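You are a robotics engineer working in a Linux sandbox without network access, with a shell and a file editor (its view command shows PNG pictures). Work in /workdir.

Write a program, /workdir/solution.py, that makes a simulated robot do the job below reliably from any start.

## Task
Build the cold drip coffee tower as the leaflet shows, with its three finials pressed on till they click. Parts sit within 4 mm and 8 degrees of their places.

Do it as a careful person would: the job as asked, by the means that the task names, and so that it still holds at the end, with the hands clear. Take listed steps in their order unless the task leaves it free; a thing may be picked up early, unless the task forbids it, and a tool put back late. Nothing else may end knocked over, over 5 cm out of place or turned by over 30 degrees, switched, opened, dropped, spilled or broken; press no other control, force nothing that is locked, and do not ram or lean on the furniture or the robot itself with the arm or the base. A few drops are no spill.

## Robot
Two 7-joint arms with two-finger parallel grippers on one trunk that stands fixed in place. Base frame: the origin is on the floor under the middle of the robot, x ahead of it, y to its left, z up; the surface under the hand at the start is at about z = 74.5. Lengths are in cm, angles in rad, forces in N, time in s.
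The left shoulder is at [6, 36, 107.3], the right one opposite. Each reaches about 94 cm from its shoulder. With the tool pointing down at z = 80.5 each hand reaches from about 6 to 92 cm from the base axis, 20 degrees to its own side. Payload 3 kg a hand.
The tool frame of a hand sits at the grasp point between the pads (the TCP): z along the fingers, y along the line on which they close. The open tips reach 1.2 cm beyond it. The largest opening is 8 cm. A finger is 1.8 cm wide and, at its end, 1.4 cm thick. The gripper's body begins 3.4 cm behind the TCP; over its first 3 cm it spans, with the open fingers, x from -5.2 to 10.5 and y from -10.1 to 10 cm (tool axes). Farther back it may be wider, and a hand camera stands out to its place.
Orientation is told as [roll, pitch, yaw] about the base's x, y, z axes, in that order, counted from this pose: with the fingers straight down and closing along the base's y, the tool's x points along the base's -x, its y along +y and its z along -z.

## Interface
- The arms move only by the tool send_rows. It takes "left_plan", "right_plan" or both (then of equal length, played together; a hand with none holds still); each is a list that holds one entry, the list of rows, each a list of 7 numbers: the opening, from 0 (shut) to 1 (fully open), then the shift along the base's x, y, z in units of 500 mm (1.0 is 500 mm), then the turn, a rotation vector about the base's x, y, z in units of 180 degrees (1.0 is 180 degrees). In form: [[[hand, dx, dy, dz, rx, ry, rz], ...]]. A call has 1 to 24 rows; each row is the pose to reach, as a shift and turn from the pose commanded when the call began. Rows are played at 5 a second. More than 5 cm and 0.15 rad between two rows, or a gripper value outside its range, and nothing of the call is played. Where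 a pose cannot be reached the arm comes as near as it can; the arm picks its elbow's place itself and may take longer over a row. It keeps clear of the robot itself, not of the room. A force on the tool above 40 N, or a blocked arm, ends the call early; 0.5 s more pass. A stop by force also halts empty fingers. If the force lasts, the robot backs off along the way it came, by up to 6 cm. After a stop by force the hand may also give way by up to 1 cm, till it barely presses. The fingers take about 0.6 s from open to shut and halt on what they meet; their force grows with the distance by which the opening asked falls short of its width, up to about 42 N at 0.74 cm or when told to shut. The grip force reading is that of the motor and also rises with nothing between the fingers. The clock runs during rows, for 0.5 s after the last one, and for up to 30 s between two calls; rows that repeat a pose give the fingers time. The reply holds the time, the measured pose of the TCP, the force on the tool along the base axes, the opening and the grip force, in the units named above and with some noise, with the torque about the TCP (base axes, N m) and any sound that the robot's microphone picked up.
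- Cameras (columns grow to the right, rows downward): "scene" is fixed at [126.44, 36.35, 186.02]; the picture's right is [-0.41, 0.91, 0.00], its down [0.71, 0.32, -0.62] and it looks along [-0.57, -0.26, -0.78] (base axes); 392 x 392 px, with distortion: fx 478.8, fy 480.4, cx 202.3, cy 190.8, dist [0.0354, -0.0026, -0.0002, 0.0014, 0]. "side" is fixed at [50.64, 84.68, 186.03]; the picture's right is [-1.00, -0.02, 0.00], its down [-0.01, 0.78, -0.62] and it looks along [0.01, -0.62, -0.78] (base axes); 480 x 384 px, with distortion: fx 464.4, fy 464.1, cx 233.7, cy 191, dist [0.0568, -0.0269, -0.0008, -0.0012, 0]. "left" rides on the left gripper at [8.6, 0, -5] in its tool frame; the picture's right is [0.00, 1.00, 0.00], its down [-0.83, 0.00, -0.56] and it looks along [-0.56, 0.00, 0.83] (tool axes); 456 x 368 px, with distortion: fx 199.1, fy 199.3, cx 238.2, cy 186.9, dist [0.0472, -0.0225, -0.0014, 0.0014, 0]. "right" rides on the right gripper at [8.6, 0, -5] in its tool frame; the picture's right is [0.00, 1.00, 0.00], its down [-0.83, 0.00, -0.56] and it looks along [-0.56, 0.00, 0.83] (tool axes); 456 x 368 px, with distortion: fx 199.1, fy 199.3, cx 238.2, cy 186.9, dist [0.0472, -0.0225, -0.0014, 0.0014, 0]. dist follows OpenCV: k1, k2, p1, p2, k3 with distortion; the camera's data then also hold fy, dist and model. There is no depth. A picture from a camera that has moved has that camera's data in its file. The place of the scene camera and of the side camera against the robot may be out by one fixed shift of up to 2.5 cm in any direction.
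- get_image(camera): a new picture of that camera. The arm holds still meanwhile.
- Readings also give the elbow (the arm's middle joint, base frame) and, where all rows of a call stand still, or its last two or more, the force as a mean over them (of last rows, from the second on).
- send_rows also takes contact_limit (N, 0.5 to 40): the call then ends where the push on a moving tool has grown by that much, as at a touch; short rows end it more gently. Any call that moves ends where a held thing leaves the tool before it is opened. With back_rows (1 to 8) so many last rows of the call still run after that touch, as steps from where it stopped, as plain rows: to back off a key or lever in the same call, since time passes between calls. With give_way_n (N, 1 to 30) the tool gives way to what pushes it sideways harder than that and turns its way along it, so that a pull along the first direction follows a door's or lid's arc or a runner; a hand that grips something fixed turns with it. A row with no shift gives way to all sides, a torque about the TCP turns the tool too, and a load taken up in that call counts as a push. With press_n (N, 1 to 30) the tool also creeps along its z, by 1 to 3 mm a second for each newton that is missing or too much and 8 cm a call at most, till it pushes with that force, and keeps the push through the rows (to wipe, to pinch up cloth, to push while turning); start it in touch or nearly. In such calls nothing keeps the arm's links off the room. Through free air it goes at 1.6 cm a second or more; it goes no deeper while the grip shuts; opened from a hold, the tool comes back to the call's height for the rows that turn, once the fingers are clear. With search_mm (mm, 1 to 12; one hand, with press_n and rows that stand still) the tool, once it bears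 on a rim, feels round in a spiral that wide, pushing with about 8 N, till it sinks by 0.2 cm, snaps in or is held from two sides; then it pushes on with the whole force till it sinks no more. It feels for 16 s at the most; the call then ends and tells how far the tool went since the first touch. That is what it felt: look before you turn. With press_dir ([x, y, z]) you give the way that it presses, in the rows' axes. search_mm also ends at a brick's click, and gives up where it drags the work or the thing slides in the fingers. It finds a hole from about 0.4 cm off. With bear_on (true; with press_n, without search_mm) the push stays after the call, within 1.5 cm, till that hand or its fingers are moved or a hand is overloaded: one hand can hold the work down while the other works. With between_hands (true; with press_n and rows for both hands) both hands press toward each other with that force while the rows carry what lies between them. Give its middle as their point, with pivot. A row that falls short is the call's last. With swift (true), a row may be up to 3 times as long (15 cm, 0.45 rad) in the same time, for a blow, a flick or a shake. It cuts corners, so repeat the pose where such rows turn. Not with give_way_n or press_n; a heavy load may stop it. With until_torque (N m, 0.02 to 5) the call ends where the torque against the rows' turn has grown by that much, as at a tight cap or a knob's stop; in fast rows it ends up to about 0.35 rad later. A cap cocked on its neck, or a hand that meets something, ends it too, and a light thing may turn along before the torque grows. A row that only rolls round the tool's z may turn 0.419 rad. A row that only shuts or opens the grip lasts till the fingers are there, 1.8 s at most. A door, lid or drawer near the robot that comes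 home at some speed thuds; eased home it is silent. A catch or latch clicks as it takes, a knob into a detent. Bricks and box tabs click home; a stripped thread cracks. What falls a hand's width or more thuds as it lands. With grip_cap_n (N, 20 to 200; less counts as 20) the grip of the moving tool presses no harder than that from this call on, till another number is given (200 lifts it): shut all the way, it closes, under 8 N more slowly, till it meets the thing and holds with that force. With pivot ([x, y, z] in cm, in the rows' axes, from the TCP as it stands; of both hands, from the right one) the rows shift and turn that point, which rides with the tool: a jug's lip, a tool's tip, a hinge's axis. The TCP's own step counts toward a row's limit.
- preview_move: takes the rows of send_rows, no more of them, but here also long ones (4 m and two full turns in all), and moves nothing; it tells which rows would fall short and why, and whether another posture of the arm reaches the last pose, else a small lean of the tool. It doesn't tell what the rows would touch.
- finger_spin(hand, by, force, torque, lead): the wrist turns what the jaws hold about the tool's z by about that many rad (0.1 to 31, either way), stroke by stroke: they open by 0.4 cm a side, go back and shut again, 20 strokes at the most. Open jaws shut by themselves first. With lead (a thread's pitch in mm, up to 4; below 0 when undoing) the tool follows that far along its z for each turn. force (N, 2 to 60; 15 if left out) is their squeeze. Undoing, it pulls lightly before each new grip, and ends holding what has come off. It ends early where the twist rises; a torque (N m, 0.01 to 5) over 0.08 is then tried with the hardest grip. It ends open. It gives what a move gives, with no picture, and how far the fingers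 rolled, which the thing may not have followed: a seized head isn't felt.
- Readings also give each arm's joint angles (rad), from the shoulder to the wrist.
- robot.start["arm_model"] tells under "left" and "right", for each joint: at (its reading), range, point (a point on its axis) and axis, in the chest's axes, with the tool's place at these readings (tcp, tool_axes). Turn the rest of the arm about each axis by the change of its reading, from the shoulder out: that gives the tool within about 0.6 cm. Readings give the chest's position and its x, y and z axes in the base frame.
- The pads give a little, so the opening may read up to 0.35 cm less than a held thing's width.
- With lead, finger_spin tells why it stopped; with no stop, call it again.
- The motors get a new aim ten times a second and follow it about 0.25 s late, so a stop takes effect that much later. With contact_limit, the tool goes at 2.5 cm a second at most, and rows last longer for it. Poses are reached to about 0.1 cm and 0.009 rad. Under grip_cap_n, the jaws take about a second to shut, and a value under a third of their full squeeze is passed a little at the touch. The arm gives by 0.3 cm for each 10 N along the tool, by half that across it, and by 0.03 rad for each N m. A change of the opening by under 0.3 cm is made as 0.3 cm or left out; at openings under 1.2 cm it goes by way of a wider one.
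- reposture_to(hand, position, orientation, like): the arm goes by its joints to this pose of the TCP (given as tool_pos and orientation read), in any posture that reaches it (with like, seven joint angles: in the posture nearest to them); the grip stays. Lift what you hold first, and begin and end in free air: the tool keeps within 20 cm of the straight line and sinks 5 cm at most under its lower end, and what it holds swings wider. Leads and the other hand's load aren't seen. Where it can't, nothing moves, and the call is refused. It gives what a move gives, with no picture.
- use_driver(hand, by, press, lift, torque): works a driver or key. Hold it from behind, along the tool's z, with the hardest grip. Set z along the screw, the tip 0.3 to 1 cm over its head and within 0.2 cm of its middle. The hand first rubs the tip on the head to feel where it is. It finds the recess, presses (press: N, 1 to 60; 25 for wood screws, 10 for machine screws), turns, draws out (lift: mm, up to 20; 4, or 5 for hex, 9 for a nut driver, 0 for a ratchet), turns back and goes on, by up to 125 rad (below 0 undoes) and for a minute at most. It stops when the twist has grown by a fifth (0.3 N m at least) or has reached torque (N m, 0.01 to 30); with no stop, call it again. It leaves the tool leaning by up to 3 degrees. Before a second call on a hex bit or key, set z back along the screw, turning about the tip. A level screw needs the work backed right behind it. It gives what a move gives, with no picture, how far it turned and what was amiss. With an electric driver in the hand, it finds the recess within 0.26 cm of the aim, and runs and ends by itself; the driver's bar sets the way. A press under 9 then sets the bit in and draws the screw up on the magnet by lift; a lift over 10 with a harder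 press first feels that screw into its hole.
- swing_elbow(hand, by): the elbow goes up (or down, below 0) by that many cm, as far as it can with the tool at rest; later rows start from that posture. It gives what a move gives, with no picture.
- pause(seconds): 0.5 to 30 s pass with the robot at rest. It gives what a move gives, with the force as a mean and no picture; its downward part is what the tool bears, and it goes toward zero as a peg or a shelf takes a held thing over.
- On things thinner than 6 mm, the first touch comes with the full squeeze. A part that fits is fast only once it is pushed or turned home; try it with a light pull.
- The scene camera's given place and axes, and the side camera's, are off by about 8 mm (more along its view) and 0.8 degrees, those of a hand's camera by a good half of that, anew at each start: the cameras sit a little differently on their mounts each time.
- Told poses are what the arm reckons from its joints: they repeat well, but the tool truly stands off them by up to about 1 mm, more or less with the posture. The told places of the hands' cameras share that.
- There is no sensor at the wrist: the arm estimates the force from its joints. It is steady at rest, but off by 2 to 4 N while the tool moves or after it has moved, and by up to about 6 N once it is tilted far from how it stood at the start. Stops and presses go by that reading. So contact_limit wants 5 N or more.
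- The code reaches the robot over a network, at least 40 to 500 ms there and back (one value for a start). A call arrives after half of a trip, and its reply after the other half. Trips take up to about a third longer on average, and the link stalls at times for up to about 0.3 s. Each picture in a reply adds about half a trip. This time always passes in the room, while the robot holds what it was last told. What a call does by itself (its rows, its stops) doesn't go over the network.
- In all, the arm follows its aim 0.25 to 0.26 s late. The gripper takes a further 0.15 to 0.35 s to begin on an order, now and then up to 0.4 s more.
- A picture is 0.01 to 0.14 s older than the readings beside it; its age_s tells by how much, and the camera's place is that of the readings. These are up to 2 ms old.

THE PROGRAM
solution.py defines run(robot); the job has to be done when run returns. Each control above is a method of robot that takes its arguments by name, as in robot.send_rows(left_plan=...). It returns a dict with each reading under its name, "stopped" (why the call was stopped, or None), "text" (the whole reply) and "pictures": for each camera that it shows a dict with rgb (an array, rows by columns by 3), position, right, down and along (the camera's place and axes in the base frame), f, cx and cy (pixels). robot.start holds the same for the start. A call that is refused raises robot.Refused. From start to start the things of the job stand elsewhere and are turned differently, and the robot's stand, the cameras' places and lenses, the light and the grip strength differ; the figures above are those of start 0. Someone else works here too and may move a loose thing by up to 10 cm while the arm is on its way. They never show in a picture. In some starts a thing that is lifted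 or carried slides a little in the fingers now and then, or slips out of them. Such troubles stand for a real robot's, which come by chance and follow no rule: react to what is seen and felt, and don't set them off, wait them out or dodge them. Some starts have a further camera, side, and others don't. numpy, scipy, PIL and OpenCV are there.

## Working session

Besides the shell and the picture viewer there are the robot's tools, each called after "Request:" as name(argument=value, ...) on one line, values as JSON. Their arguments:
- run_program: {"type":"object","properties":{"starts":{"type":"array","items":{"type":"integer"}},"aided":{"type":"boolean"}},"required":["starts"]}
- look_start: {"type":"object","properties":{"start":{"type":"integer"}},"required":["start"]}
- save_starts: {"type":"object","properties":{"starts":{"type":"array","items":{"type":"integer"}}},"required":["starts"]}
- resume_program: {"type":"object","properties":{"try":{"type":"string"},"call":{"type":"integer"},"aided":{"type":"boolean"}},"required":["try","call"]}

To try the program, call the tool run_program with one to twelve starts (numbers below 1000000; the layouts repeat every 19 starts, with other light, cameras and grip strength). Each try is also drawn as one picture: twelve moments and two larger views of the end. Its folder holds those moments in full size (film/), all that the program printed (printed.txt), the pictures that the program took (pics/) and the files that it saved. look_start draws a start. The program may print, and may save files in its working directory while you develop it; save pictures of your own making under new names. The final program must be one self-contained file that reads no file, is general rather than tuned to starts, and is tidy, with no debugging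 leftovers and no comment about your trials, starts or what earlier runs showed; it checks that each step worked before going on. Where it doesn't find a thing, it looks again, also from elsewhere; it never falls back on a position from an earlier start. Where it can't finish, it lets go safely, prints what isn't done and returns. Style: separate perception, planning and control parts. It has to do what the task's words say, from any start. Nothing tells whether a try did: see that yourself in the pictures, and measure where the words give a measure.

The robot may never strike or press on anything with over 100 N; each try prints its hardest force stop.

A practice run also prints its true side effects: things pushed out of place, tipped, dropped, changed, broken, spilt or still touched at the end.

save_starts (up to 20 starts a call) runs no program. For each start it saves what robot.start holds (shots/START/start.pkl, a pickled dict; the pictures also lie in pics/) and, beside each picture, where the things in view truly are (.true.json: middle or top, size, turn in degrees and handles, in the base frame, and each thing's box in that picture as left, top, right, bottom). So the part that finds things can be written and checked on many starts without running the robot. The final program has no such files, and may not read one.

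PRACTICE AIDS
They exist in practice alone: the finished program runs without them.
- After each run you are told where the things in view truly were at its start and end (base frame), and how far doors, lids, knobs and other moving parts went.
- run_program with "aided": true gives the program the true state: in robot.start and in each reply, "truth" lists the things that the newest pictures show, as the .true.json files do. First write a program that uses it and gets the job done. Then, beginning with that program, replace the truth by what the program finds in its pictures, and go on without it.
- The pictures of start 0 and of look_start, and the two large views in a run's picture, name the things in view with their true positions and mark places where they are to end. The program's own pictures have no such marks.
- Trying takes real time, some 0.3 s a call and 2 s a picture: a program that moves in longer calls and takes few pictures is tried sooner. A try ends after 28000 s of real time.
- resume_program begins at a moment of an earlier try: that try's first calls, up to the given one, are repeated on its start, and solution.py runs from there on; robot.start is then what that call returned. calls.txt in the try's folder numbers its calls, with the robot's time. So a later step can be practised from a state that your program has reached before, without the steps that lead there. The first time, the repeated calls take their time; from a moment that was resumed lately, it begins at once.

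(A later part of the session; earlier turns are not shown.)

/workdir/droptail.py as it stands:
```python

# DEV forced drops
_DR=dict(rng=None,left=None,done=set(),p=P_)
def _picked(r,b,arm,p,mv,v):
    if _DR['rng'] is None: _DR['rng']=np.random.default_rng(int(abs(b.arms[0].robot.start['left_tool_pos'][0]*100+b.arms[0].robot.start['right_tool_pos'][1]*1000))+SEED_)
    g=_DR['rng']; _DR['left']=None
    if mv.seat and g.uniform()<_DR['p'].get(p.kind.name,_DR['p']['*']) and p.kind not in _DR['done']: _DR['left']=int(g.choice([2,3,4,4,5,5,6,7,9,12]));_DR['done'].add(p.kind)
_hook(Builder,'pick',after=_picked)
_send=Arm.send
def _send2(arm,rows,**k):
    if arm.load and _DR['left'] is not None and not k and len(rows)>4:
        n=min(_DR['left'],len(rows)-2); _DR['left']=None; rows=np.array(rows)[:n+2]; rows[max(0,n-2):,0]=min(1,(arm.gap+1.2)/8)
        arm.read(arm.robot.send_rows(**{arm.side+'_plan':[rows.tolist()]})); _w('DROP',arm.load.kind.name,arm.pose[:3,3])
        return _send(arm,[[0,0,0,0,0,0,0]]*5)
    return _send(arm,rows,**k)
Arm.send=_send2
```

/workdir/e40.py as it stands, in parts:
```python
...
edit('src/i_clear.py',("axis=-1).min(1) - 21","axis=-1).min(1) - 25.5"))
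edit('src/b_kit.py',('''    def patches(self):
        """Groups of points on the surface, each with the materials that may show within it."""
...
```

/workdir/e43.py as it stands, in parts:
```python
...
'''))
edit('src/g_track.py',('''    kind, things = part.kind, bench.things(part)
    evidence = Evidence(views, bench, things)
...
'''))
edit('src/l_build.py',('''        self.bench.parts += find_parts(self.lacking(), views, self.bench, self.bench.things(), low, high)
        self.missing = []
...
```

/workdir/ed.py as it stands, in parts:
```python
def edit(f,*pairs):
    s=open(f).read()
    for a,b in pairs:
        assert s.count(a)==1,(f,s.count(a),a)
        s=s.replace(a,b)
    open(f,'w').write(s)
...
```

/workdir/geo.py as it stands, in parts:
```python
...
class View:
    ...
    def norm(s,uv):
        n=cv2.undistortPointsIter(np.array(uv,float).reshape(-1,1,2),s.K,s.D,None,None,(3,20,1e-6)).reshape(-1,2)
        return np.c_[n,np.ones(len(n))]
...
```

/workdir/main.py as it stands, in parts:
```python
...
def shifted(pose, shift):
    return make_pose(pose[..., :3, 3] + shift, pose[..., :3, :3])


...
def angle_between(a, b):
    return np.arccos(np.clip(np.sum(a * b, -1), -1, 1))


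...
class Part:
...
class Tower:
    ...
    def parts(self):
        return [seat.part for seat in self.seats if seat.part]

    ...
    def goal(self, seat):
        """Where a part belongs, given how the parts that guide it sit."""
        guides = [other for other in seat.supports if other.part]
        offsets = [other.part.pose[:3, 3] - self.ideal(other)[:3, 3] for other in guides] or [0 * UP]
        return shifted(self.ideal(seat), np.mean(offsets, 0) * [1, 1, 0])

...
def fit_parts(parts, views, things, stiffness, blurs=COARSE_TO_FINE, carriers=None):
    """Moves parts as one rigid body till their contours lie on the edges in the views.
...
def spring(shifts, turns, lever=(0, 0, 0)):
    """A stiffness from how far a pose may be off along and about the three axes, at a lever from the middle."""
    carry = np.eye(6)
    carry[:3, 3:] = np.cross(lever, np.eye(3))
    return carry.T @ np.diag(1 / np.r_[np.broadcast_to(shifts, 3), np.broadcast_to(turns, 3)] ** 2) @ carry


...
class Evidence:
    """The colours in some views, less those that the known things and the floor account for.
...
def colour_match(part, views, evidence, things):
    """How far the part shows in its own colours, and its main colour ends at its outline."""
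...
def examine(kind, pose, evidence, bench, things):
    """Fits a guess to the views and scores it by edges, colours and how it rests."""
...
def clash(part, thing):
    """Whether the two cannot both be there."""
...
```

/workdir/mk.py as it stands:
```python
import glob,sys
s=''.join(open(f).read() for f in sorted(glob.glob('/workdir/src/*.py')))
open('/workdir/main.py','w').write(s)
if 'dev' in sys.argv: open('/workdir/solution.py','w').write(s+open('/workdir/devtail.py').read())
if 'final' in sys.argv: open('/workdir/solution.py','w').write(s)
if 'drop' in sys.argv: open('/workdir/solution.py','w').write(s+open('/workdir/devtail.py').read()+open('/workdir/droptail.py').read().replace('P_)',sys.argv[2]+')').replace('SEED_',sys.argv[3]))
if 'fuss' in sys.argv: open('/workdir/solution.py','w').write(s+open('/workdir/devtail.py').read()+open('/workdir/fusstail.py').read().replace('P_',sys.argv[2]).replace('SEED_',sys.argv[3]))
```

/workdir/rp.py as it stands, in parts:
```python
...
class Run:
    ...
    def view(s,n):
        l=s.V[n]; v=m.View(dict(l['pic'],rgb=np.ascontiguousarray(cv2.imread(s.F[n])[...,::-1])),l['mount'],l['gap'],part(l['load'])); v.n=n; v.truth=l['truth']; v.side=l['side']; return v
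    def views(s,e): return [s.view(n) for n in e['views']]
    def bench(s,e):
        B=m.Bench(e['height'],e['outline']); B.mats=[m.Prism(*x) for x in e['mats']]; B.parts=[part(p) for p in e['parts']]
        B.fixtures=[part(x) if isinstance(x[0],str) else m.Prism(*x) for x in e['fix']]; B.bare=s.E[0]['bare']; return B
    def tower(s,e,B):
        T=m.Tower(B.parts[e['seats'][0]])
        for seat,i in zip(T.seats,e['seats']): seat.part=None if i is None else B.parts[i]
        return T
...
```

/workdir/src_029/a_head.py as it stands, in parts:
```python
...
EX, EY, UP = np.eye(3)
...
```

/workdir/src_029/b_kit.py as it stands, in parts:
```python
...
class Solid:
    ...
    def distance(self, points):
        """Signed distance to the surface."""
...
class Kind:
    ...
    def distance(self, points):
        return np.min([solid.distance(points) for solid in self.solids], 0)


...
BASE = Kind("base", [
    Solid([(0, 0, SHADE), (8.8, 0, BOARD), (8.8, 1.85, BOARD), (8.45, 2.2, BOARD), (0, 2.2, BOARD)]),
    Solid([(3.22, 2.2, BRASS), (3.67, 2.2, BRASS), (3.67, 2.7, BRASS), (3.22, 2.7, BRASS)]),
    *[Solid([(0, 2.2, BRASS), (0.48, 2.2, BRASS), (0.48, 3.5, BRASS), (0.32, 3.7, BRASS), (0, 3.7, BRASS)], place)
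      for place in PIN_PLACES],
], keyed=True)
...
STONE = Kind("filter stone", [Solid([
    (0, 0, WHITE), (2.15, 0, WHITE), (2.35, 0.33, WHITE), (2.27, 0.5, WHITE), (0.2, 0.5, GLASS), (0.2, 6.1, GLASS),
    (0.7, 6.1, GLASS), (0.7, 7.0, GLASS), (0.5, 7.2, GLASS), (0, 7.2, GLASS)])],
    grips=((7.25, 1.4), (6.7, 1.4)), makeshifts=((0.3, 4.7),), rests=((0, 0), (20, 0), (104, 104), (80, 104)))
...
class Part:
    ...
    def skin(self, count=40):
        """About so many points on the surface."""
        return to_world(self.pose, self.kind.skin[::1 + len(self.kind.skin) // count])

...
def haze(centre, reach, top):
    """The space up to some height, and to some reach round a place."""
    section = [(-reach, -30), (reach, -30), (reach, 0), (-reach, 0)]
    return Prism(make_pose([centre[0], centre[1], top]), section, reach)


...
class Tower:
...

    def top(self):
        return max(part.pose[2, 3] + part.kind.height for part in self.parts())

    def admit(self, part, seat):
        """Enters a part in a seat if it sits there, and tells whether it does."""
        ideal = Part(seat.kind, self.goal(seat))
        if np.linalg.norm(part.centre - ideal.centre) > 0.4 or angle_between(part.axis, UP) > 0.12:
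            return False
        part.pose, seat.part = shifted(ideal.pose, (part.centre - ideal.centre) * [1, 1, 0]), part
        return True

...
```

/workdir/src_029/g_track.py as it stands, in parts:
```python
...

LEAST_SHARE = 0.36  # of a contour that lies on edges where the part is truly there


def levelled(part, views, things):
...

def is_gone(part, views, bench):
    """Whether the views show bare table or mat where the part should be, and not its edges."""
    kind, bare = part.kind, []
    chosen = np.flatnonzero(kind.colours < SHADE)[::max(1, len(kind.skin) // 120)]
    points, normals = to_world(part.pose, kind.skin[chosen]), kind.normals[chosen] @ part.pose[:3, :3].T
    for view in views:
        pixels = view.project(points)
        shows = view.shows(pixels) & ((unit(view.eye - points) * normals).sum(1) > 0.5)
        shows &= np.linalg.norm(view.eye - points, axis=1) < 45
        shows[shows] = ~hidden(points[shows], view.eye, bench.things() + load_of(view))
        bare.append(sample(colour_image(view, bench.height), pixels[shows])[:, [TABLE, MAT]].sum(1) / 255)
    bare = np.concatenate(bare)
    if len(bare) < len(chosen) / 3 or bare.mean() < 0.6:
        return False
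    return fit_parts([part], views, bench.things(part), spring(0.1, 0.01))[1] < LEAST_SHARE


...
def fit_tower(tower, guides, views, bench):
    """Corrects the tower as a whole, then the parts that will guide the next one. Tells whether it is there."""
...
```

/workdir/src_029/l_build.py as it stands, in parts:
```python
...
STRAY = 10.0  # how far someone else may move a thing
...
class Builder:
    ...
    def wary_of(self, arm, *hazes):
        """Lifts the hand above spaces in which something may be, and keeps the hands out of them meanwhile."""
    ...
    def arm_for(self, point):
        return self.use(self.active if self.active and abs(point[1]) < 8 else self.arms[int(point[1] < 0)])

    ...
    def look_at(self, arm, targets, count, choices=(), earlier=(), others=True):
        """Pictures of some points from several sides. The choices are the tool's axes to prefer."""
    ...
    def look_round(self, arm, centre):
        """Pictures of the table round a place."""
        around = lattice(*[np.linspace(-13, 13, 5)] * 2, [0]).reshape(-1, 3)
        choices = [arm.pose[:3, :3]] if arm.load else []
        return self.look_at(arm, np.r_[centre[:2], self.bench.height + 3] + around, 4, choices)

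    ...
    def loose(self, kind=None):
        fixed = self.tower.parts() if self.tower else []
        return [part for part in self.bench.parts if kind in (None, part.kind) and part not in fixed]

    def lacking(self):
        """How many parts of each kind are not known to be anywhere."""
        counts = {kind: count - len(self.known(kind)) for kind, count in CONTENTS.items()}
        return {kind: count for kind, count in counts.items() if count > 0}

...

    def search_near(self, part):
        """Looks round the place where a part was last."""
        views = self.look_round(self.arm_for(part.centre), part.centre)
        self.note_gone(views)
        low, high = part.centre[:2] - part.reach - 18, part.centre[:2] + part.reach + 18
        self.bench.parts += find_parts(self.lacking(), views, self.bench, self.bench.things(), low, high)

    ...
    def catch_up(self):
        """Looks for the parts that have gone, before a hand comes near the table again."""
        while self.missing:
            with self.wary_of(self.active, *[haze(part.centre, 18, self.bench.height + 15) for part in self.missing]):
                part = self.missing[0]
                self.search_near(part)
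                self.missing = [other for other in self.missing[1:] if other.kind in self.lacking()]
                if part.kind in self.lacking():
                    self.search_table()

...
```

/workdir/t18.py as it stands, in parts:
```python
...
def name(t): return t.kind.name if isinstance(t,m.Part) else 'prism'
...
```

```bash
cd /workdir && cat src/e_col.py && cat dev.py | head -40 && cat fusstail.py && grep -n "def viewpoints" -A45 src/j_plan.py
```

```text
# ---- Colours -------------------------------------------------------------------------

# Each material is a few bell curves over brightness, red against green and green against
# blue (all logarithmic): material, weight, three means, three spreads, three correlations.
TONES = np.array([
    (TABLE, 0.10, 4.46, 0.368, 0.355, 0.212, 0.071, 0.075, -0.69, -0.61, 0.91),
    (TABLE, 0.31, 4.67, 0.363, 0.392, 0.134, 0.042, 0.064, -0.57, -0.27, 0.75),
    (TABLE, 0.68, 4.80, 0.329, 0.344, 0.099, 0.040, 0.049, -0.49, -0.28, 0.80),
    (TABLE, 2.91, 5.00, 0.291, 0.353, 0.096, 0.044, 0.057, -0.83, -0.53, 0.80),
    (MAT, 0.14, 4.87, 0.216, 0.342, 0.190, 0.055, 0.056, -0.75, -0.73, 0.76),
    (MAT, 1.86, 5.16, 0.149, 0.307, 0.093, 0.025, 0.031, -0.85, -0.81, 0.80),
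    (BOARD, 0.16, 4.33, 0.501, 0.428, 0.163, 0.044, 0.060, -0.43, -0.16, 0.74),
    (BOARD, 0.35, 4.51, 0.438, 0.353, 0.131, 0.059, 0.065, -0.52, -0.41, 0.91),
    (BOARD, 0.49, 4.81, 0.308, 0.232, 0.159, 0.070, 0.053, -0.87, -0.76, 0.93),
    (DARK, 0.70, 3.32, 0.712, 0.661, 0.186, 0.072, 0.132, -0.70, 0.48, -0.30),
    (DARK, 0.30, 3.98, 0.507, 0.615, 0.360, 0.115, 0.264, -0.90, -0.60, 0.65),
    (LIGHT, 0.49, 4.28, 0.478, 0.722, 0.207, 0.039, 0.084, -0.80, -0.84, 0.80),
    (LIGHT, 0.21, 4.74, 0.365, 0.551, 0.235, 0.084, 0.110, -0.95, -0.91, 0.94),
    (BRASS, 0.15, 3.88, 0.573, 1.366, 0.182, 0.080, 0.146, -0.81, 0.01, -0.08),
    (BRASS, 0.15, 4.26, 0.436, 0.863, 0.320, 0.095, 0.261, -0.87, -0.58, 0.47),
    (BRASS, 0.27, 4.65, 0.316, 0.813, 0.268, 0.085, 0.224, -0.92, -0.67, 0.74),
    (BRASS, 0.13, 5.24, 0.111, 0.459, 0.171, 0.067, 0.236, -0.88, -0.81, 0.76),
    (GLASS, 0.08, 4.84, 0.154, 0.399, 0.259, 0.062, 0.126, -0.72, 0.60, -0.37),
    (GLASS, 0.50, 4.89, 0.089, 0.239, 0.100, 0.032, 0.038, -0.23, 0.15, 0.66),
    (GLASS, 0.43, 5.04, 0.061, 0.181, 0.155, 0.025, 0.059, -0.70, -0.88, 0.78),
    (WHITE, 0.17, 5.24, 0.095, 0.184, 0.180, 0.041, 0.072, -0.88, -0.84, 0.91),
    (WHITE, 0.83, 5.46, 0.040, 0.101, 0.057, 0.024, 0.030, -0.24, -0.13, 0.33),
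])
TONE_COVARIANCES = np.array([np.outer(spreads, spreads) * [[1, a, b], [a, 1, c], [b, c, 1]]
                             for spreads, (a, b, c) in zip(TONES[:, 5:8], TONES[:, 8:])])
CAST_SPREAD = np.diag([0.12, 0.03, 0.04]) ** 2  # how exposure and white balance vary between pictures


def tone_shares(tones, slack):
    """How far each bell curve, widened by the slack, accounts for each pixel's tone."""
    covariances = TONE_COVARIANCES + slack
    precisions = np.linalg.inv(covariances)
    means = TONES[:, 2:5] - TONES[:, 2:5].mean(0)
    tones = (tones - TONES[:, 2:5].mean(0)).astype(np.float32)
    pulls = np.einsum("kij,kj->ki", precisions, means)
    levels = np.log(TONES[:, 1]) - 0.5 * np.linalg.slogdet(covariances)[1] - 0.5 * (pulls * means).sum(1)
    terms = np.c_[(tones[:, :, None] * tones[:, None]).reshape(-1, 9), tones]
    exponents = terms @ np.c_[-0.5 * precisions.reshape(-1, 9), pulls].T.astype(np.float32) + levels.astype(np.float32)
    densities = np.exp(np.maximum(exponents, -30))
    return densities / (densities.sum(1, keepdims=True) + 0.3), precisions


def colour_image(view, table_z):
    """For each pixel, the likelihood (0 to 255) of each material."""
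    if view.colours is None:
        red, green, blue = np.moveaxis(np.log(cv2.GaussianBlur(view.rgb.astype(np.float32), (0, 0), 0.6) + 10), -1, 0)
        tones = np.dstack([(red + green + blue) / 3, red - green, green - blue])
        pixels = lattice(np.arange(4, view.size[0], 6), np.arange(4, view.size[1], 6)).reshape(-1, 2)
        rays = view.rays(pixels)
        hits = view.eye + rays * (table_z - view.eye[2]) / np.minimum(rays[:, 2:], -0.01)
        chosen = view.shows(pixels) & (hits[:, 0] > 22) & (hits[:, 0] < 105) & (np.abs(hits[:, 1]) < 65)
        few, cast = tones[pixels[chosen, 1], pixels[chosen, 0]], np.zeros(3)
        trusted = np.isin(TONES[:, 0], (TABLE, MAT, BOARD))
        for slack in (1, 0.5, 0.25, 0.1, 0.05, 0, 0, 0):
            shares, precisions = tone_shares(few - cast, slack * CAST_SPREAD)
            shares = shares * np.where(trusted, 0.02, 0.002)
            deviations = shares.T @ few - shares.sum(0)[:, None] * TONES[:, 2:5]
            cast = np.linalg.solve(np.einsum("k,kij->ij", shares.sum(0), precisions) + np.linalg.inv(CAST_SPREAD),
                                   np.einsum("kij,kj->i", precisions, deviations))
        shares, _ = tone_shares(tones.reshape(-1, 3) - cast, 0.02 * CAST_SPREAD)
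        materials = shares @ (255 * (TONES[:, :1] == np.arange(SHADE))).astype(np.float32)
        view.colours = materials.astype(np.uint8).reshape(*tones.shape[:2], SHADE)
    return view.colours


class Evidence:
    """The colours in some views, less those that the known things and the floor account for.
    Keen evidence keeps all but their own colours, to show what lies on them."""

    def __init__(self, views, bench, known=(), keen=False):
        self.views, self.images = views, {}
        for view in views:
            colours = colour_image(view, bench.height)
            old = np.zeros(colours.shape, bool)
            for thing in [*known, *load_of(view)]:
                for points, materials in thing.patches(keen):
                    old[..., materials] |= self.silhouette(view, points)[..., None]
            if known:
                table = np.linspace(bench.outline, np.roll(bench.outline, -1, 0), 12).reshape(-1, 2)
                floor = ~self.silhouette(view, np.c_[table, np.full(len(table), bench.height)], -2)
                old[..., [BOARD, DARK, LIGHT, GLASS, WHITE]] |= floor[..., None]
            self.images[view] = np.dstack([colours * ~old, 255 - (colours * old).sum(2, dtype=np.uint8)])

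    @staticmethod
    def silhouette(view, points, grow=2):
        """The pixels within the convex hull of some points."""
        local = to_local(view.pose, points)
        local[:, 2] = np.maximum(local[:, 2], 0.05)
        hull = cv2.convexHull((local[:, :2] / local[:, 2:]).astype(np.float32))[:, 0]
        frame = np.float32([[-1.4, -1.2], [1.4, -1.2], [1.4, 1.2], [-1.4, 1.2]])
        hull = cv2.intersectConvexConvex(hull, frame)[1] if len(hull) > 2 else None
        mask = np.zeros(view.rgb.shape[:2], np.uint8)
        if hull is not None:
            rim = np.concatenate([np.linspace(a, b, 6) for a, b in zip(hull[:, 0], np.roll(hull[:, 0], -1, 0))])
            pixels = view.project(to_world(view.pose, np.c_[rim, np.ones(len(rim))])).round().astype(np.int32)
            cv2.fillPoly(mask, [pixels], 1)
            cv2.polylines(mask, [pixels], True, int(grow > 0), 2 * abs(grow))
        return mask > 0

    def at(self, points):
        """The likelihood (0 to 1) of each material at points in space, as a mean over the views.
        A view counts less where it shows a known thing, which may hide the point."""
        points = points.astype(np.float32)
        total = np.zeros(points.shape[:-1] + (SHADE + 1,), np.float32)
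        for view, image in self.images.items():
            pixels = view.project(points)
            shows = view.shows(pixels)
            nearness = np.minimum(30 / np.linalg.norm(points[shows] - view.eye.astype(np.float32), axis=-1), 1.3) ** 2
            values = sample(image, pixels[shows]).astype(np.float32)
            values[:, SHADE] += 0.35 * (255 - values[:, SHADE])
            total[shows] += values * nearness[:, None]
        return total[..., :SHADE] / (total[..., SHADE:] + 60)


import main as m,pickle,numpy as np,os,cv2
from lay import truth
np.set_printoptions(precision=2,suppress=True,linewidth=170)
STARTS=(1,2,3,5,6,8,9,10,14,15,16,18)
def survey(n,tags=('survey',)):
    L=pickle.load(open(f'/workdir/runs/009_start{n}/log.pkl','rb')); out={}
    f=f'/workdir/cache/m{n}.pkl'; os.makedirs('/workdir/cache',exist_ok=True)
    if not os.path.exists(f):
        pickle.dump({s:m.calibrate([m.View(l['pic']) for l in L if l['side']==s and l['tag']=='survey'],74.5) for s in('left','right')},open(f,'wb'))
    M=pickle.load(open(f,'rb'))
    return {s:[m.View(l['pic'],M[s][0]) for l in L if l['side']==s and l['tag'] in tags] for s in M}
KINDS={'drip tower base':m.BASE,'drip carafe':m.CARAFE,'short tower post':m.SHORT_POST,'long tower post':m.LONG_POST,'tower deck':m.DECK,'grounds glass':m.GROUNDS_GLASS,'filter stone':m.STONE,'water flask':m.FLASK,'flask lid':m.LID,'finial':m.FINIAL}
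def tpart(t):
    k=KINDS[t['name']];y=np.radians(t['yaw']);tl=np.radians(t['tilt'])
    R=m.turn(m.UP*y)@m.turn(m.EX*tl)@m.turn(m.UP*np.pi/2)
    return m.Part(k,m.make_pose(np.array(t['centre'])-R@k.middle,R))
def tparts(T): return [tpart(t) for t in (T['things'] if isinstance(T,dict) else T) if t['name'] in KINDS]
def crop(view,parts,things=(),size=220,focus=None,pad=1.25):
    p=focus or parts[0]; c=view.project(p.centre[None])[0]; r=max(14,p.reach*pad*view.focal[0]/((p.centre-view.eye)@view.pose[:3,2]))
    s=size/(2*r); A=np.array([[s,0,size/2-s*c[0]],[0,s,size/2-s*c[1]]])
    im=cv2.warpAffine(np.ascontiguousarray(view.rgb[...,::-1]),A,(size,size),flags=cv2.INTER_CUBIC)
    for q in parts:
        pts,_=m.visible_contour([q],np.eye(4),view,[t for t in things if t is not q])
        for u in view.project(pts) if len(pts) else []:
            u=A@[*u,1]; cv2.circle(im,(int(u[0]*16),int(u[1]*16)),10,(255,0,255) if q is p else (255,255,0),-1,cv2.LINE_AA,4)
    return im
def facing(V,p,n):
    o=[v for v in V if v.shows(v.project(p.centre[None]))[0]]
    return sorted(o,key=lambda v:np.linalg.norm(v.eye-p.centre))[:n]
from sheet import sheet

PAL=np.array([[60,90,130],[120,200,200],[160,0,160],[255,0,0],[0,128,255],[0,255,255],[255,255,0],[255,255,255]],'f')
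def paint(c): return np.clip(c.astype('f')@PAL/(255 if c.dtype==np.uint8 else 1),0,255).astype('u1')
def report(B,P):
    s=''
    for k in list(m.CONTENTS)+[m.HOLDER]:
        F=[p for p in B.parts+B.fixtures if getattr(p,'kind',0) is k];s+=k.name[:2]+k.name[-1]+':'
        for p in F:
            d=min([np.linalg.norm(p.centre-q.centre) for q in P if q.kind is k]+[99]);tl=np.degrees(np.arccos(p.axis[2]))
            s+=f'{p.score*100:.0f}'+(f'/{d:.1f}' if .25<d<3 or (d>3 and k not in(m.FINIAL,m.HOLDER)) else '')+(f'/t{tl:.0f}' if tl>5 else '')+' '

# DEV forced failures of an insertion
_FU=dict(rng=None,done=set())
_ins=Builder.insert
def _ins2(b,arm,seat):
    if _FU['rng'] is None: _FU['rng']=np.random.default_rng(int(abs(arm.robot.start['left_tool_pos'][0]*100+arm.robot.start['right_tool_pos'][1]*1000))+SEED_)
    if seat.kind not in _FU['done'] and _FU['rng'].uniform()<P_:
        _FU['done'].add(seat.kind)
        b.carry(arm,b.tower.goal(seat),seat.entry+2.5); raise Mishap('forced '+seat.kind.name)
    return _ins(b,arm,seat)
Builder.insert=_ins2
```

```bash
cd /workdir && ls runs/031_start109/pics | sed -n 7,400p | grep png | awk -F_ '{print $1"_"$2}' | sort -n | sed -n 105,135p | tr '\n' ' '; cat runs/031_start109/pics/$(ls runs/031_start109/pics | grep json | sort -n | sed -n 120p)
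```

```text
398_left.png 404_left.png 407_left.png 410_left.png 412_left.png 420_left.png 424_left.png 427_left.png 430_left.png 434_left.png 437_left.png 442_left.png 445_left.png 448_left.png 451_left.png 454_left.png 457_left.png 460_left.png 467_right.png 470_right.png 474_right.png 477_right.png 480_right.png 483_right.png 486_right.png 489_right.png 493_right.png 497_right.png 500_right.png 503_right.png 508_left.png {"position": [45.57, 42.37, 114.34], "right": [0.001, 1.0, 0.0023], "down": [0.9121, -0.0018, 0.4099], "along": [0.4099, 0.0017, -0.9121], "f": 199.1, "cx": 238.2, "cy": 186.9, "fy": 199.3, "dist": [0.0472, -0.0225, -0.0014, 0.0014, 0], "model": "radial", "age_s": 0.053}
```

```bash
cd /workdir && cat > t67.py <<'EOF'
from rp import *
import sys
def score(T,seat,views,B):
    k=seat.kind
    things=[t for t in B.things() if not (k is m.STONE and getattr(t,'kind',0) is m.GROUNDS_GLASS)]
    ev=m.Evidence(views,B,things,True)
    g=T.goal(seat)
    motion,share=m.fit_parts([m.Part(k,g)],views,things,m.spring([0.2,0.2,0.1],0.03))
    p=m.Part(k,motion@g)
    cm=m.colour_match(p,views,ev,things)
    return share,cm,np.sqrt(share*cm),np.linalg.norm(p.centre-m.Part(k,g).centre)
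for d in sys.argv[1:]:
    R=Run(d); last=None
    for e in R.E:
        if e['ev']=='tower': last=e
        if e['ev']=='seat':
            B=R.bench(e);T=R.tower(e,B);seat=T.seats[e['seat']];B.parts.pop(e['part'])
            full=score(T,seat,[R.view(e['first']),R.view(e['first']+1)],B)
            vs=R.views(last)[:2]
            empty=score(T,seat,vs,B)
            print(d[-2:],seat.kind.name.ljust(14),'full %.2f %.2f %.2f d%.2f'%full,' empty %.2f %.2f %.2f d%.2f'%empty,flush=True)
EOF
export OMP_NUM_THREADS=1; python mk.py; (python t67.py 030_start63 030_start64 030_start65 > o1.txt 2>&1 &  python t67.py 030_start66 030_start67 030_start68 > o2.txt 2>&1; wait); cat o1.txt o2.txt | sort -k2,3 -s
```

```text
63 carafe         full 0.58 0.49 0.53 d0.08  empty 0.22 0.11 0.15 d0.14
64 carafe         full 0.57 0.48 0.52 d0.07  empty 0.21 0.24 0.22 d0.05
65 carafe         full 0.63 0.53 0.58 d0.13  empty 0.26 0.15 0.20 d0.12
66 carafe         full 0.57 0.42 0.49 d0.11  empty 0.22 0.19 0.20 d0.05
67 carafe         full 0.58 0.39 0.47 d0.10  empty 0.22 0.23 0.23 d0.05
68 carafe         full 0.58 0.47 0.53 d0.10  empty 0.20 0.18 0.19 d0.08
63 deck           full 0.67 0.64 0.66 d0.05  empty 0.24 0.15 0.19 d0.10
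63 deck           full 0.71 0.65 0.68 d0.03  empty 0.21 0.21 0.21 d0.21
64 deck           full 0.67 0.63 0.65 d0.08  empty 0.28 0.18 0.22 d0.26
64 deck           full 0.71 0.58 0.64 d0.03  empty 0.24 0.15 0.19 d0.17
65 deck           full 0.74 0.66 0.70 d0.03  empty 0.29 0.18 0.23 d0.15
65 deck           full 0.57 0.59 0.58 d0.06  empty 0.18 0.19 0.19 d0.09
66 deck           full 0.71 0.69 0.70 d0.07  empty 0.21 0.14 0.18 d0.14
66 deck           full 0.68 0.63 0.65 d0.06  empty 0.27 0.15 0.20 d0.17
67 deck           full 0.70 0.62 0.66 d0.07  empty 0.25 0.18 0.21 d0.22
67 deck           full 0.71 0.60 0.65 d0.06  empty 0.24 0.18 0.21 d0.21
68 deck           full 0.66 0.64 0.65 d0.07  empty 0.19 0.17 0.18 d0.27
68 deck           full 0.74 0.61 0.67 d0.07  empty 0.24 0.15 0.19 d0.14
63 filter stone   full 0.57 0.22 0.36 d0.10  empty 0.21 0.22 0.22 d0.16
64 filter stone   full 0.51 0.23 0.34 d0.11  empty 0.26 0.22 0.24 d0.19
65 filter stone   full 0.65 0.24 0.40 d0.12  empty 0.31 0.22 0.26 d0.24
66 filter stone   full 0.46 0.23 0.32 d0.14  empty 0.24 0.20 0.22 d0.34
67 filter stone   full 0.58 0.30 0.42 d0.09  empty 0.23 0.23 0.23 d0.34
68 filter stone   full 0.58 0.21 0.35 d0.08  empty 0.22 0.24 0.23 d0.36
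63 finial         full 0.65 0.49 0.56 d0.07  empty 0.23 0.20 0.22 d0.32
63 finial         full 0.74 0.36 0.52 d0.07  empty 0.12 0.17 0.14 d0.18
63 finial         full 0.67 0.43 0.53 d0.07  empty 0.19 0.19 0.19 d0.08
64 finial         full 0.75 0.45 0.58 d0.04  empty 0.26 0.22 0.24 d0.25
64 finial         full 0.67 0.42 0.53 d0.05  empty 0.17 0.16 0.16 d0.23
64 finial         full 0.64 0.38 0.49 d0.08  empty 0.14 0.21 0.17 d0.39
65 finial         full 0.71 0.45 0.56 d0.09  empty 0.19 0.15 0.17 d0.09
65 finial         full 0.79 0.35 0.52 d0.05  empty 0.22 0.16 0.19 d0.31
65 finial         full 0.57 0.33 0.44 d0.11  empty 0.27 0.25 0.26 d0.46
66 finial         full 0.75 0.40 0.55 d0.02  empty 0.11 0.15 0.13 d0.24
66 finial         full 0.80 0.35 0.53 d0.03  empty 0.12 0.22 0.16 d0.11
66 finial         full 0.68 0.41 0.53 d0.06  empty 0.15 0.23 0.19 d0.05
67 finial         full 0.80 0.52 0.64 d0.06  empty 0.25 0.25 0.25 d0.27
67 finial         full 0.72 0.35 0.51 d0.08  empty 0.28 0.11 0.18 d0.38
67 finial         full 0.74 0.38 0.53 d0.03  empty 0.16 0.15 0.15 d0.15
68 finial         full 0.71 0.31 0.47 d0.07  empty 0.17 0.22 0.19 d0.29
68 finial         full 0.65 0.40 0.51 d0.05  empty 0.18 0.20 0.19 d0.26
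68 finial         full 0.67 0.36 0.49 d0.11  empty 0.13 0.12 0.12 d0.20
63 flask          full 0.70 0.35 0.49 d0.20  empty 0.08 0.19 0.13 d0.09
64 flask          full 0.68 0.41 0.53 d0.25  empty 0.65 0.28 0.42 d0.22
65 flask          full 0.60 0.40 0.49 d0.07  empty 0.15 0.23 0.19 d0.14
66 flask          full 0.67 0.47 0.56 d0.07  empty 0.23 0.24 0.23 d0.39
67 flask          full 0.71 0.48 0.59 d0.08  empty 0.18 0.07 0.12 d0.24
68 flask          full 0.68 0.55 0.61 d0.10  empty 0.12 0.24 0.17 d0.12
63 grounds glass  full 0.71 0.45 0.57 d0.17  empty 0.16 0.17 0.17 d0.31
64 grounds glass  full 0.67 0.55 0.61 d0.12  empty 0.18 0.15 0.16 d0.57
65 grounds glass  full 0.71 0.49 0.59 d0.19  empty 0.17 0.14 0.15 d0.21
66 grounds glass  full 0.70 0.44 0.55 d0.09  empty 0.23 0.20 0.22 d0.15
67 grounds glass  full 0.75 0.45 0.58 d0.10  empty 0.13 0.20 0.16 d0.09
68 grounds glass  full 0.73 0.46 0.58 d0.07  empty 0.09 0.22 0.14 d0.16
63 lid            full 0.62 0.48 0.55 d0.14  empty 0.48 0.22 0.33 d0.27
64 lid            full 0.68 0.43 0.54 d0.17  empty 0.49 0.23 0.34 d0.40
65 lid            full 0.64 0.34 0.47 d0.12  empty 0.31 0.22 0.26 d0.20
66 lid            full 0.61 0.36 0.47 d0.14  empty 0.37 0.20 0.27 d0.16
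67 lid            full 0.63 0.53 0.57 d0.09  empty 0.43 0.22 0.31 d0.36
68 lid            full 0.61 0.37 0.48 d0.14  empty 0.47 0.23 0.33 d0.40
63 long post      full 0.53 0.66 0.59 d0.06  empty 0.15 0.14 0.15 d0.16
63 long post      full 0.78 0.70 0.74 d0.09  empty 0.16 0.13 0.14 d0.08
63 long post      full 0.72 0.71 0.72 d0.08  empty 0.28 0.16 0.21 d0.42
64 long post      full 0.73 0.61 0.67 d0.10  empty 0.11 0.12 0.12 d0.17
64 long post      full 0.65 0.78 0.71 d0.07  empty 0.31 0.20 0.25 d0.37
64 long post      full 0.62 0.73 0.67 d0.10  empty 0.16 0.08 0.11 d0.10
65 long post      full 0.63 0.65 0.64 d0.07  empty 0.19 0.25 0.21 d0.13
65 long post      full 0.56 0.69 0.62 d0.06  empty 0.12 0.20 0.16 d0.13
65 long post      full 0.57 0.77 0.67 d0.09  empty 0.09 0.09 0.09 d0.09
66 long post      full 0.71 0.46 0.57 d0.08  empty 0.14 0.22 0.18 d0.07
66 long post      full 0.62 0.64 0.63 d0.10  empty 0.13 0.10 0.11 d0.08
66 long post      full 0.63 0.63 0.63 d0.06  empty 0.11 0.13 0.12 d0.11
67 long post      full 0.69 0.66 0.67 d0.11  empty 0.25 0.20 0.22 d0.23
67 long post      full 0.67 0.70 0.69 d0.12  empty 0.15 0.24 0.19 d0.28
67 long post      full 0.66 0.71 0.68 d0.06  empty 0.08 0.10 0.09 d0.11
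68 long post      full 0.65 0.76 0.70 d0.11  empty 0.19 0.19 0.19 d0.16
68 long post      full 0.65 0.80 0.72 d0.13  empty 0.22 0.14 0.17 d0.18
68 long post      full 0.73 0.72 0.72 d0.09  empty 0.15 0.12 0.14 d0.17
63 short post     full 0.69 0.53 0.61 d0.08  empty 0.18 0.18 0.18 d0.48
63 short post     full 0.59 0.45 0.52 d0.06  empty 0.22 0.17 0.19 d0.35
63 short post     full 0.69 0.53 0.61 d0.07  empty 0.27 0.14 0.20 d0.56
64 short post     full 0.59 0.40 0.48 d0.08  empty 0.14 0.10 0.12 d0.24
64 short post     full 0.76 0.62 0.68 d0.04  empty 0.22 0.21 0.22 d0.45
64 short post     full 0.76 0.59 0.67 d0.07  empty 0.11 0.14 0.12 d0.11
65 short post     full 0.83 0.56 0.68 d0.06  empty 0.17 0.16 0.16 d0.16
65 short post     full 0.70 0.42 0.54 d0.03  empty 0.22 0.09 0.14 d0.24
65 short post     full 0.76 0.54 0.64 d0.05  empty 0.22 0.17 0.20 d0.31
66 short post     full 0.71 0.50 0.60 d0.06  empty 0.14 0.17 0.16 d0.13
66 short post     full 0.68 0.52 0.60 d0.06  empty 0.26 0.16 0.20 d0.26
66 short post     full 0.61 0.43 0.51 d0.08  empty 0.18 0.08 0.12 d0.29
67 short post     full 0.59 0.46 0.52 d0.11  empty 0.28 0.19 0.23 d0.38
67 short post     full 0.73 0.63 0.68 d0.03  empty 0.14 0.15 0.15 d0.06
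67 short post     full 0.62 0.48 0.55 d0.14  empty 0.13 0.12 0.12 d0.20
68 short post     full 0.72 0.42 0.55 d0.06  empty 0.19 0.09 0.13 d0.37
68 short post     full 0.70 0.51 0.60 d0.08  empty 0.15 0.19 0.17 d0.09
68 short post     full 0.71 0.49 0.59 d0.03  empty 0.25 0.15 0.19 d0.39
```

```bash
cd /workdir && cat > t68.py <<'EOF'
from rp import *
import sys
def score(T,seat,views,B):
    k=seat.kind; things=B.things()
    ev=m.Evidence(views,B,things,True)
    g=T.goal(seat)
    c=[m.examine(k,m.shifted(g,r*m.UP),ev,B,things) for r in np.linspace(0,seat.entry,3)]
    p=max(c,key=m.score_of)
    return p.score,np.linalg.norm(p.centre-m.Part(k,g).centre),np.degrees(m.angle_between(p.axis,m.UP))
for d in sys.argv[1:]:
    R=Run(d); last=None
    for e in R.E:
        if e['ev']=='tower': last=e
        if e['ev']=='seat':
            B=R.bench(e);T=R.tower(e,B);seat=T.seats[e['seat']];B.parts.pop(e['part'])
            full=score(T,seat,[R.view(e['first']),R.view(e['first']+1)],B)
            vs=R.views(last)[:2]
            empty=score(T,seat,vs,B)
            print(d[-2:],seat.kind.name.ljust(14),'full %.2f d%.2f t%.0f'%full,' empty %.2f d%.2f t%.0f'%empty,flush=True)
EOF
export OMP_NUM_THREADS=1; (python t68.py 030_start63 030_start64 030_start65 > o1.txt 2>&1 &  python t68.py 030_start66 030_start67 030_start68 > o2.txt 2>&1; wait); cat o1.txt o2.txt | sort -k2,3 -s | awk '{k=substr($0,4,14); s=substr($0,19); gsub("full ","",s); gsub(" empty ","|",s); a[k]=a[k] " ; " s} END{for(k in a) print k a[k]}'
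```

```text
grounds glass  ; 0.56 d0.18 t0 |0.16 d0.46 t7 ; 0.61 d0.12 t1 |0.16 d0.60 t5 ; 0.60 d0.19 t0 |0.15 d1.28 t3 ; 0.55 d0.09 t0 |0.18 d0.86 t2 ; 0.58 d0.10 t0 |0.16 d0.07 t1 ; 0.59 d0.08 t0 |0.14 d0.13 t1
flask          ; 0.50 d0.20 t0 |0.09 d0.15 t7 ; 0.42 d0.05 t0 |0.37 d0.16 t4 ; 0.49 d0.06 t0 |0.18 d0.26 t1 ; 0.56 d0.07 t0 |0.24 d0.43 t0 ; 0.58 d0.08 t0 |0.12 d0.30 t3 ; 0.61 d0.11 t0 |0.13 d0.19 t6
short post     ; 0.60 d0.08 t0 |0.20 d1.49 t2 ; 0.52 d0.06 t0 |0.20 d0.37 t3 ; 0.61 d0.08 t0 |0.20 d0.69 t4 ; 0.49 d0.08 t0 |0.12 d0.27 t4 ; 0.69 d0.05 t0 |0.21 d0.45 t4 ; 0.68 d0.07 t0 |0.12 d0.12 t1 ; 0.68 d0.06 t0 |0.17 d0.15 t2 ; 0.54 d0.03 t0 |0.15 d1.47 t1 ; 0.65 d0.06 t0 |0.21 d0.37 t2 ; 0.60 d0.07 t0 |0.16 d1.40 t1 ; 0.62 d0.06 t0 |0.20 d0.27 t4 ; 0.51 d0.08 t0 |0.12 d0.27 t3 ; 0.53 d0.11 t0 |0.24 d0.41 t4 ; 0.69 d0.10 t0 |0.14 d1.54 t1 ; 0.55 d0.15 t0 |0.13 d1.50 t1 ; 0.55 d0.06 t0 |0.13 d0.38 t3 ; 0.60 d0.08 t0 |0.16 d0.14 t5 ; 0.59 d0.02 t0 |0.19 d0.43 t3
carafe         ; 0.54 d0.08 t0 |0.17 d0.15 t2 ; 0.51 d0.07 t0 |0.22 d0.04 t1 ; 0.58 d0.13 t0 |0.20 d0.12 t0 ; 0.49 d0.11 t0 |0.20 d0.03 t1 ; 0.48 d0.11 t0 |0.23 d0.06 t1 ; 0.53 d0.09 t0 |0.19 d0.16 t2
lid            ; 0.54 d0.14 t0 |0.27 d0.07 t6 ; 0.53 d0.17 t0 |0.25 d0.40 t3 ; 0.46 d0.13 t0 |0.23 d0.30 t6 ; 0.46 d0.14 t0 |0.24 d0.24 t5 ; 0.56 d0.09 t0 |0.24 d0.38 t3 ; 0.46 d0.14 t0 |0.26 d0.40 t2
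long post      ; 0.59 d0.06 t0 |0.00 d0.00 t0 ; 0.75 d0.10 t0 |0.00 d0.00 t0 ; 0.72 d0.08 t0 |0.21 d0.42 t4 ; 0.67 d0.09 t0 |0.11 d0.85 t1 ; 0.71 d0.07 t0 |0.25 d0.51 t3 ; 0.70 d0.10 t0 |0.11 d0.61 t3 ; 0.65 d0.08 t0 |0.00 d0.00 t0 ; 0.63 d0.06 t0 |0.00 d0.00 t0 ; 0.70 d0.07 t0 |0.10 d0.54 t2 ; 0.58 d0.08 t0 |0.00 d0.00 t0 ; 0.63 d0.13 t0 |0.11 d1.06 t2 ; 0.63 d0.06 t0 |0.00 d0.00 t0 ; 0.67 d0.12 t0 |0.21 d0.19 t3 ; 0.69 d0.12 t0 |0.00 d0.00 t0 ; 0.69 d0.05 t0 |0.08 d0.96 t1 ; 0.69 d0.11 t0 |0.22 d1.75 t2 ; 0.74 d0.12 t0 |0.13 d0.69 t1 ; 0.72 d0.10 t0 |0.13 d0.21 t1
deck           ; 0.66 d0.05 t0 |0.20 d1.10 t2 ; 0.68 d0.03 t0 |0.21 d0.35 t4 ; 0.65 d0.08 t0 |0.22 d0.31 t6 ; 0.64 d0.03 t0 |0.21 d0.71 t4 ; 0.70 d0.03 t0 |0.23 d0.19 t6 ; 0.58 d0.06 t0 |0.20 d0.52 t1 ; 0.70 d0.07 t0 |0.18 d1.26 t3 ; 0.65 d0.06 t0 |0.20 d0.78 t0 ; 0.66 d0.07 t0 |0.23 d0.97 t4 ; 0.65 d0.06 t0 |0.21 d1.58 t2 ; 0.65 d0.07 t0 |0.19 d1.12 t1 ; 0.67 d0.07 t0 |0.19 d0.24 t8
finial         ; 0.55 d0.11 t3 |0.30 d0.66 t9 ; 0.50 d0.06 t2 |0.19 d1.01 t18 ; 0.54 d0.08 t5 |0.22 d0.91 t4 ; 0.58 d0.04 t2 |0.27 d0.72 t4 ; 0.52 d0.05 t2 |0.19 d1.09 t7 ; 0.50 d0.05 t1 |0.18 d0.87 t13 ; 0.54 d0.09 t7 |0.17 d0.71 t16 ; 0.52 d0.05 t2 |0.21 d0.58 t4 ; 0.44 d0.16 t6 |0.34 d0.87 t0 ; 0.55 d0.02 t1 |0.14 d1.08 t3 ; 0.54 d0.03 t1 |0.22 d0.32 t10 ; 0.52 d0.04 t1 |0.23 d0.83 t2 ; 0.63 d0.06 t2 |0.30 d0.71 t4 ; 0.49 d0.05 t3 |0.17 d0.38 t7 ; 0.52 d0.04 t1 |0.18 d0.64 t11 ; 0.46 d0.11 t4 |0.25 d0.84 t10 ; 0.49 d0.07 t3 |0.23 d1.01 t6 ; 0.47 d0.10 t2 |0.18 d0.22 t13
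filter stone   ; 0.16 d0.06 t1 |0.24 d5.92 t1 ; 0.30 d5.91 t1 |0.23 d6.27 t0 ; 0.33 d5.87 t0 |0.29 d6.02 t1 ; 0.34 d5.79 t1 |0.27 d6.09 t1 ; 0.34 d5.85 t2 |0.29 d6.49 t0 ; 0.31 d5.51 t3 |0.27 d5.96 t1
```

```bash
cd /workdir && cat src/i_clear.py | sed -n 60,165p
```

```text
def arm_gaps(chain, joints, things, table_z):
    """How far the forearm stays from all things, from the robot's trunk and from its other shoulder."""
    points, axes, _ = chain.forward(joints)
    forearm = points[:, 4:5] + chain.mirror * (FOREARM[:, :1] * axes[:, 4:5] - FOREARM[:, 1:2] * axes[:, 5:6])
    forearm = np.concatenate([forearm, points[:, 3:4]], 1)
    trunk = np.hypot(np.maximum(points[:, 4, 0] - 8, 0), np.maximum(np.abs(points[:, 4, 1]) - 12, 0)) - 10
    shoulder = np.linalg.norm(forearm - chain.shoulder * [1, -1, 1], axis=-1).min(1) - 25.5
    return np.min([gaps_to(forearm, np.r_[FOREARM[:, 2], 8], things, table_z).min(1), trunk, shoulder], 0)


def posture_costs(chain, tools, things, table_z):
    """How awkward it is for an arm to reach each pose; infinite where it can't."""
    if not len(tools):
        return np.zeros(0)
    joints, able = chain.reach(tools)
    gaps = arm_gaps(chain, joints, things, table_z)
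    across = np.maximum(0, -np.sign(chain.shoulder[1]) * tools[:, 1, 3])
    roll = joints[:, 6] - EASY_POSTURE[6]
    costs = 1.5 * chain.strain(joints) + 2 * np.exp(-gaps) + 0.06 * across + 0.03 * roll ** 2
    return np.where(able & (gaps > 0) & (across < 22), costs, np.inf)


# ---- Paths ---------------------------------------------------------------------------

RISES = (0, 4, 9, 15, 22, 31)
CEILING = 134.0


def path_shapes(start, end, ways, home):
    """Corners for paths that go out one way, across and in another way, straight or bent towards the arm's home."""
    for up, down in itertools.product(RISES, RISES):
        first, last = start + up * ways[0], end + down * ways[1]
        top, slope = max(first[2], last[2]), abs(first[2] - last[2])
        if top < max(CEILING, start[2] + 1, end[2] + 1) and (slope < 7 or 0 in (up, down) or up == 4):
            yield [first, last]
            if np.linalg.norm((first - last)[:2]) > 15:
                middle = 0.35 * (first + last) + 0.3 * home
                yield [first, np.r_[middle[:2], top], last]


def ways_out(start, end):
    """How a path may leave its ends: straight up, or else back along a leaning tool."""
    ways = [[UP, unit(0.1 * UP - pose[:3, 2])] if pose[2, 2] > -0.99 else [UP] for pose in (start, end)]
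    return itertools.product(*ways)


def routes(chain, joints, start, end, ways, hand, things, table_z, stride, then=None):
    """Paths that keep the hand and the arm clear and from which the arm can go on, the best first."""
    home = chain.shoulder * [0, 0.7, 1] + 45 * EX
    twist = twist_between(start, end)
    shapes = [(corners, laps) for corners in path_shapes(start[:3, 3], end[:3, 3], ways, home)
              for laps in ((0, -np.sign(twist)) if abs(twist) > 0.5 else (0,))]
    rough = np.array([path_through(start, end, corners, laps, 20) for corners, laps in shapes])
    onward = path_through(end, end if then is None else then, count=2)
    tracks, able = chain.follow(np.concatenate([rough, np.broadcast_to(onward, (len(rough), 2, 4, 4))], 1), joints)
    leeway = min(0.0, arm_gaps(chain, joints[None], things, table_z)[0] - 0.5)
    able &= arm_gaps(chain, tracks.reshape(-1, 7), things, table_z).reshape(len(rough), -1).min(1) > leeway
    strains = chain.strain(tracks)
    paths = {k: path_through(start, end, *shapes[k]) for k in np.flatnonzero(able)}
    queue = sorted((len(path) + 5 * strains[k].max() + 10 * strains[k, -1], k, False) for k, path in paths.items())
    at_ends = hand_gaps(np.array([start, end]), hand, things, table_z)
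    while queue:
        cost, k, rated = heapq.heappop(queue)
        if rated:
            yield path_through(start, end, *shapes[k], stride=stride)
            continue
        dense = path_through(start, end, *shapes[k], 2 * len(paths[k]))
        gaps = hand_gaps(dense, hand, things, table_z)
        away = [np.linalg.norm(dense[:, :3, 3] - pose[:3, 3], axis=1)[:, None] for pose in (start, end)]
        wanted = np.minimum(FAR, np.minimum(at_ends[0] + 0.25 * away[0], at_ends[1] + 0.25 * away[1]))
        if (gaps > np.minimum(wanted - 0.4, 0.4)).all():
            heapq.heappush(queue, (cost + 4 * (np.maximum(wanted - gaps, 0).max(1) ** 2).sum(), k, True))


# ---- Places to look from -------------------------------------------------------------

def viewpoints(chain, axes, targets, hand, load, bench, count, earlier=()):
    """Tool poses with these axes from which the camera sees the targets well and from different sides,
    and what they are worth together."""
    camera, centre = axes @ CAMERA_IN_TOOL[:3, :3], targets.mean(0)
    rays = unit(lattice(np.linspace(-0.6, 0.6, 5), [-0.6, -0.35, -0.1, 0.12], [1.0]).reshape(-1, 3)) @ camera.T
    eyes = (centre - np.multiply.outer([12.0, 15, 18, 22, 26, 31, 37], rays)).reshape(-1, 3)
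    tools = make_pose(eyes - axes @ CAMERA_IN_TOOL[:3, 3], axes)
    sags = (0, 2.5) if load else (0,)  # a load may slide down in the fingers
    gaps = [hand_gaps(shifted(tools, -sag * UP), hand, bench.obstacles(), bench.height) for sag in sags]
    free = np.min(gaps, (0, 2)) > 2
    eyes, tools = eyes[free], tools[free]
    costs = posture_costs(chain, tools, bench.obstacles(), bench.height)
    values = np.zeros(len(eyes))
    for k in np.flatnonzero(costs < 6):
        local = (targets - eyes[k]) @ camera
        across, down = local[:, :2].T / np.maximum(local[:, 2], 0.1)
        screens = bench.things() + ([Part(load.kind, tools[k] @ load.pose)] if load else [])
        shown = (np.abs(across) < 1.05) & (down > -0.86) & (down < 0.27) & ~hidden(targets, eyes[k], screens)
        values[k] = shown.mean() ** 1.5 / np.linalg.norm(eyes[k] - centre) / (1 + 0.2 * costs[k])
    chosen, used, worth = [], list(earlier), 0.0
    while len(chosen) < count and values.any():
        parallax = [angle_between(unit(eyes - centre), unit(eye - centre)) for eye in used]
        gains = values * np.min([np.full(len(eyes), 0.75)] + parallax, 0)
        best = np.argmax(gains)
        chosen.append(tools[best])
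        used.append(eyes[best])
        values[best], worth = 0, worth + gains[best]
    return chosen, worth
```

```bash
cd /workdir && cp -r src src_031 && cat > e65.py <<'EOF'
from ed import edit
edit('src/b_kit.py',('''    def top(self):
        return max(part''','''    def vacant(self, kind):
        """The seats that are next to be filled, as far as they are for this kind."""
        step = next((step for step in self.steps if not all(seat.part for seat in step)), [])
        return [seat for seat in step if seat.kind is kind and not seat.part]

    def top(self):
        return max(part'''))
edit('src/g_track.py',('''def is_gone(part''','''def find_in_seat(seat, goal, views, bench):
    """The part that the views show in a seat or caught just above it, or None."""
    kind, things = seat.kind, bench.things()
    if kind is STONE:  # through the glass it shows by its edges, but not in its own colour
        screens = bench.things(seat.supports[0].part)
        motion, share = fit_parts([Part(kind, goal)], views, screens, spring([0.2, 0.2, 0.1], 0.03))
        best = Part(kind, motion @ goal, share)
    else:
        evidence, poses = Evidence(views, bench, things, True), shifted(goal, np.linspace(0, seat.entry * UP, 3))
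        best = max((examine(kind, pose, evidence, bench, things) for pose in poses), key=score_of)
    return best if best.score > SEATED_SCORE else None


def is_gone(part'''),
('''where the part is truly there
''','''where the part is truly there
SEATED_SCORE = 0.4  # an empty seat has edges too, so a part in it has to show more plainly than elsewhere
'''))
edit('src/l_build.py',('''    def search_near(self, part):
        """Looks round the place where a part was last."""
        views = self.look_round(self.arm_for(part.centre), part.centre)
''','''    def awaited(self, part):
        """The seats into which a part that has gone may have fallen, each with the part as it would sit there."""
        near = self.tower and self.tower.distance(part.centre) < BASE.radius + STRAY
        return {seat: Part(part.kind, self.tower.goal(seat)) for seat in self.tower.vacant(part.kind)} if near else {}

    def search_seats(self, part):
        """Looks whether a part has fallen into a seat."""
        for seat, ghost in self.awaited(part).items():
            views = self.look_at(self.arm_for(ghost.centre), ghost.skin(), 3)
            if len(views) > 1:
                fit_tower(self.tower, [], views, self.bench)
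                found = find_in_seat(seat, self.tower.goal(seat), views, self.bench)
                if found and not any(clash(found, other) for other in self.loose()):
                    self.bench.parts.append(found)
                    self.tower.admit(found, seat)
                    return

    def search_near(self, part):
        """Looks round the place where a part was last."""
        views = self.look_round(self.arm_for(part.centre), part.centre)
'''),
('''            with self.wary_of(self.active, *[haze(part.centre, 18, self.bench.height + 15) for part in self.missing]):
                part = self.missing[0]
                self.search_near(part)
''','''            part, hazes = self.missing[0], [haze(other.centre, 18, self.bench.height + 15) for other in self.missing]
            hazes += [haze(ghost.centre, ghost.kind.radius, ghost.skin(200)[:, 2].max() + 1)
                      for ghost in self.awaited(part).values()]
            with self.wary_of(self.active, *hazes):
                self.search_seats(part)
                if part.kind in self.lacking():
                    self.search_near(part)
'''))
EOF
python e65.py && sed -n '/def catch_up/,/def inspect/p' src/l_build.py; grep -n "def shifted" -A6 src/a_head.py
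```

```text
    def catch_up(self):
        """Looks for the parts that have gone, before a hand comes near the table again."""
        while self.missing:
            part, hazes = self.missing[0], [haze(other.centre, 18, self.bench.height + 15) for other in self.missing]
            hazes += [haze(ghost.centre, ghost.kind.radius, ghost.skin(200)[:, 2].max() + 1)
                      for ghost in self.awaited(part).values()]
            with self.wary_of(self.active, *hazes):
                self.search_seats(part)
                if part.kind in self.lacking():
                    self.search_near(part)
                self.missing = [other for other in self.missing[1:] if other.kind in self.lacking()]
                if part.kind in self.lacking():
                    self.search_table()

    def inspect(self, arm, part, choices=()):
54:def shifted(pose, shift):
55-    return make_pose(pose[..., :3, 3] + shift, pose[..., :3, :3])
56-
57-
58-def to_world(pose, points):
59-    return points @ np.swapaxes(pose[..., :3, :3], -1, -2) + pose[..., None, :3, 3]
60-
```

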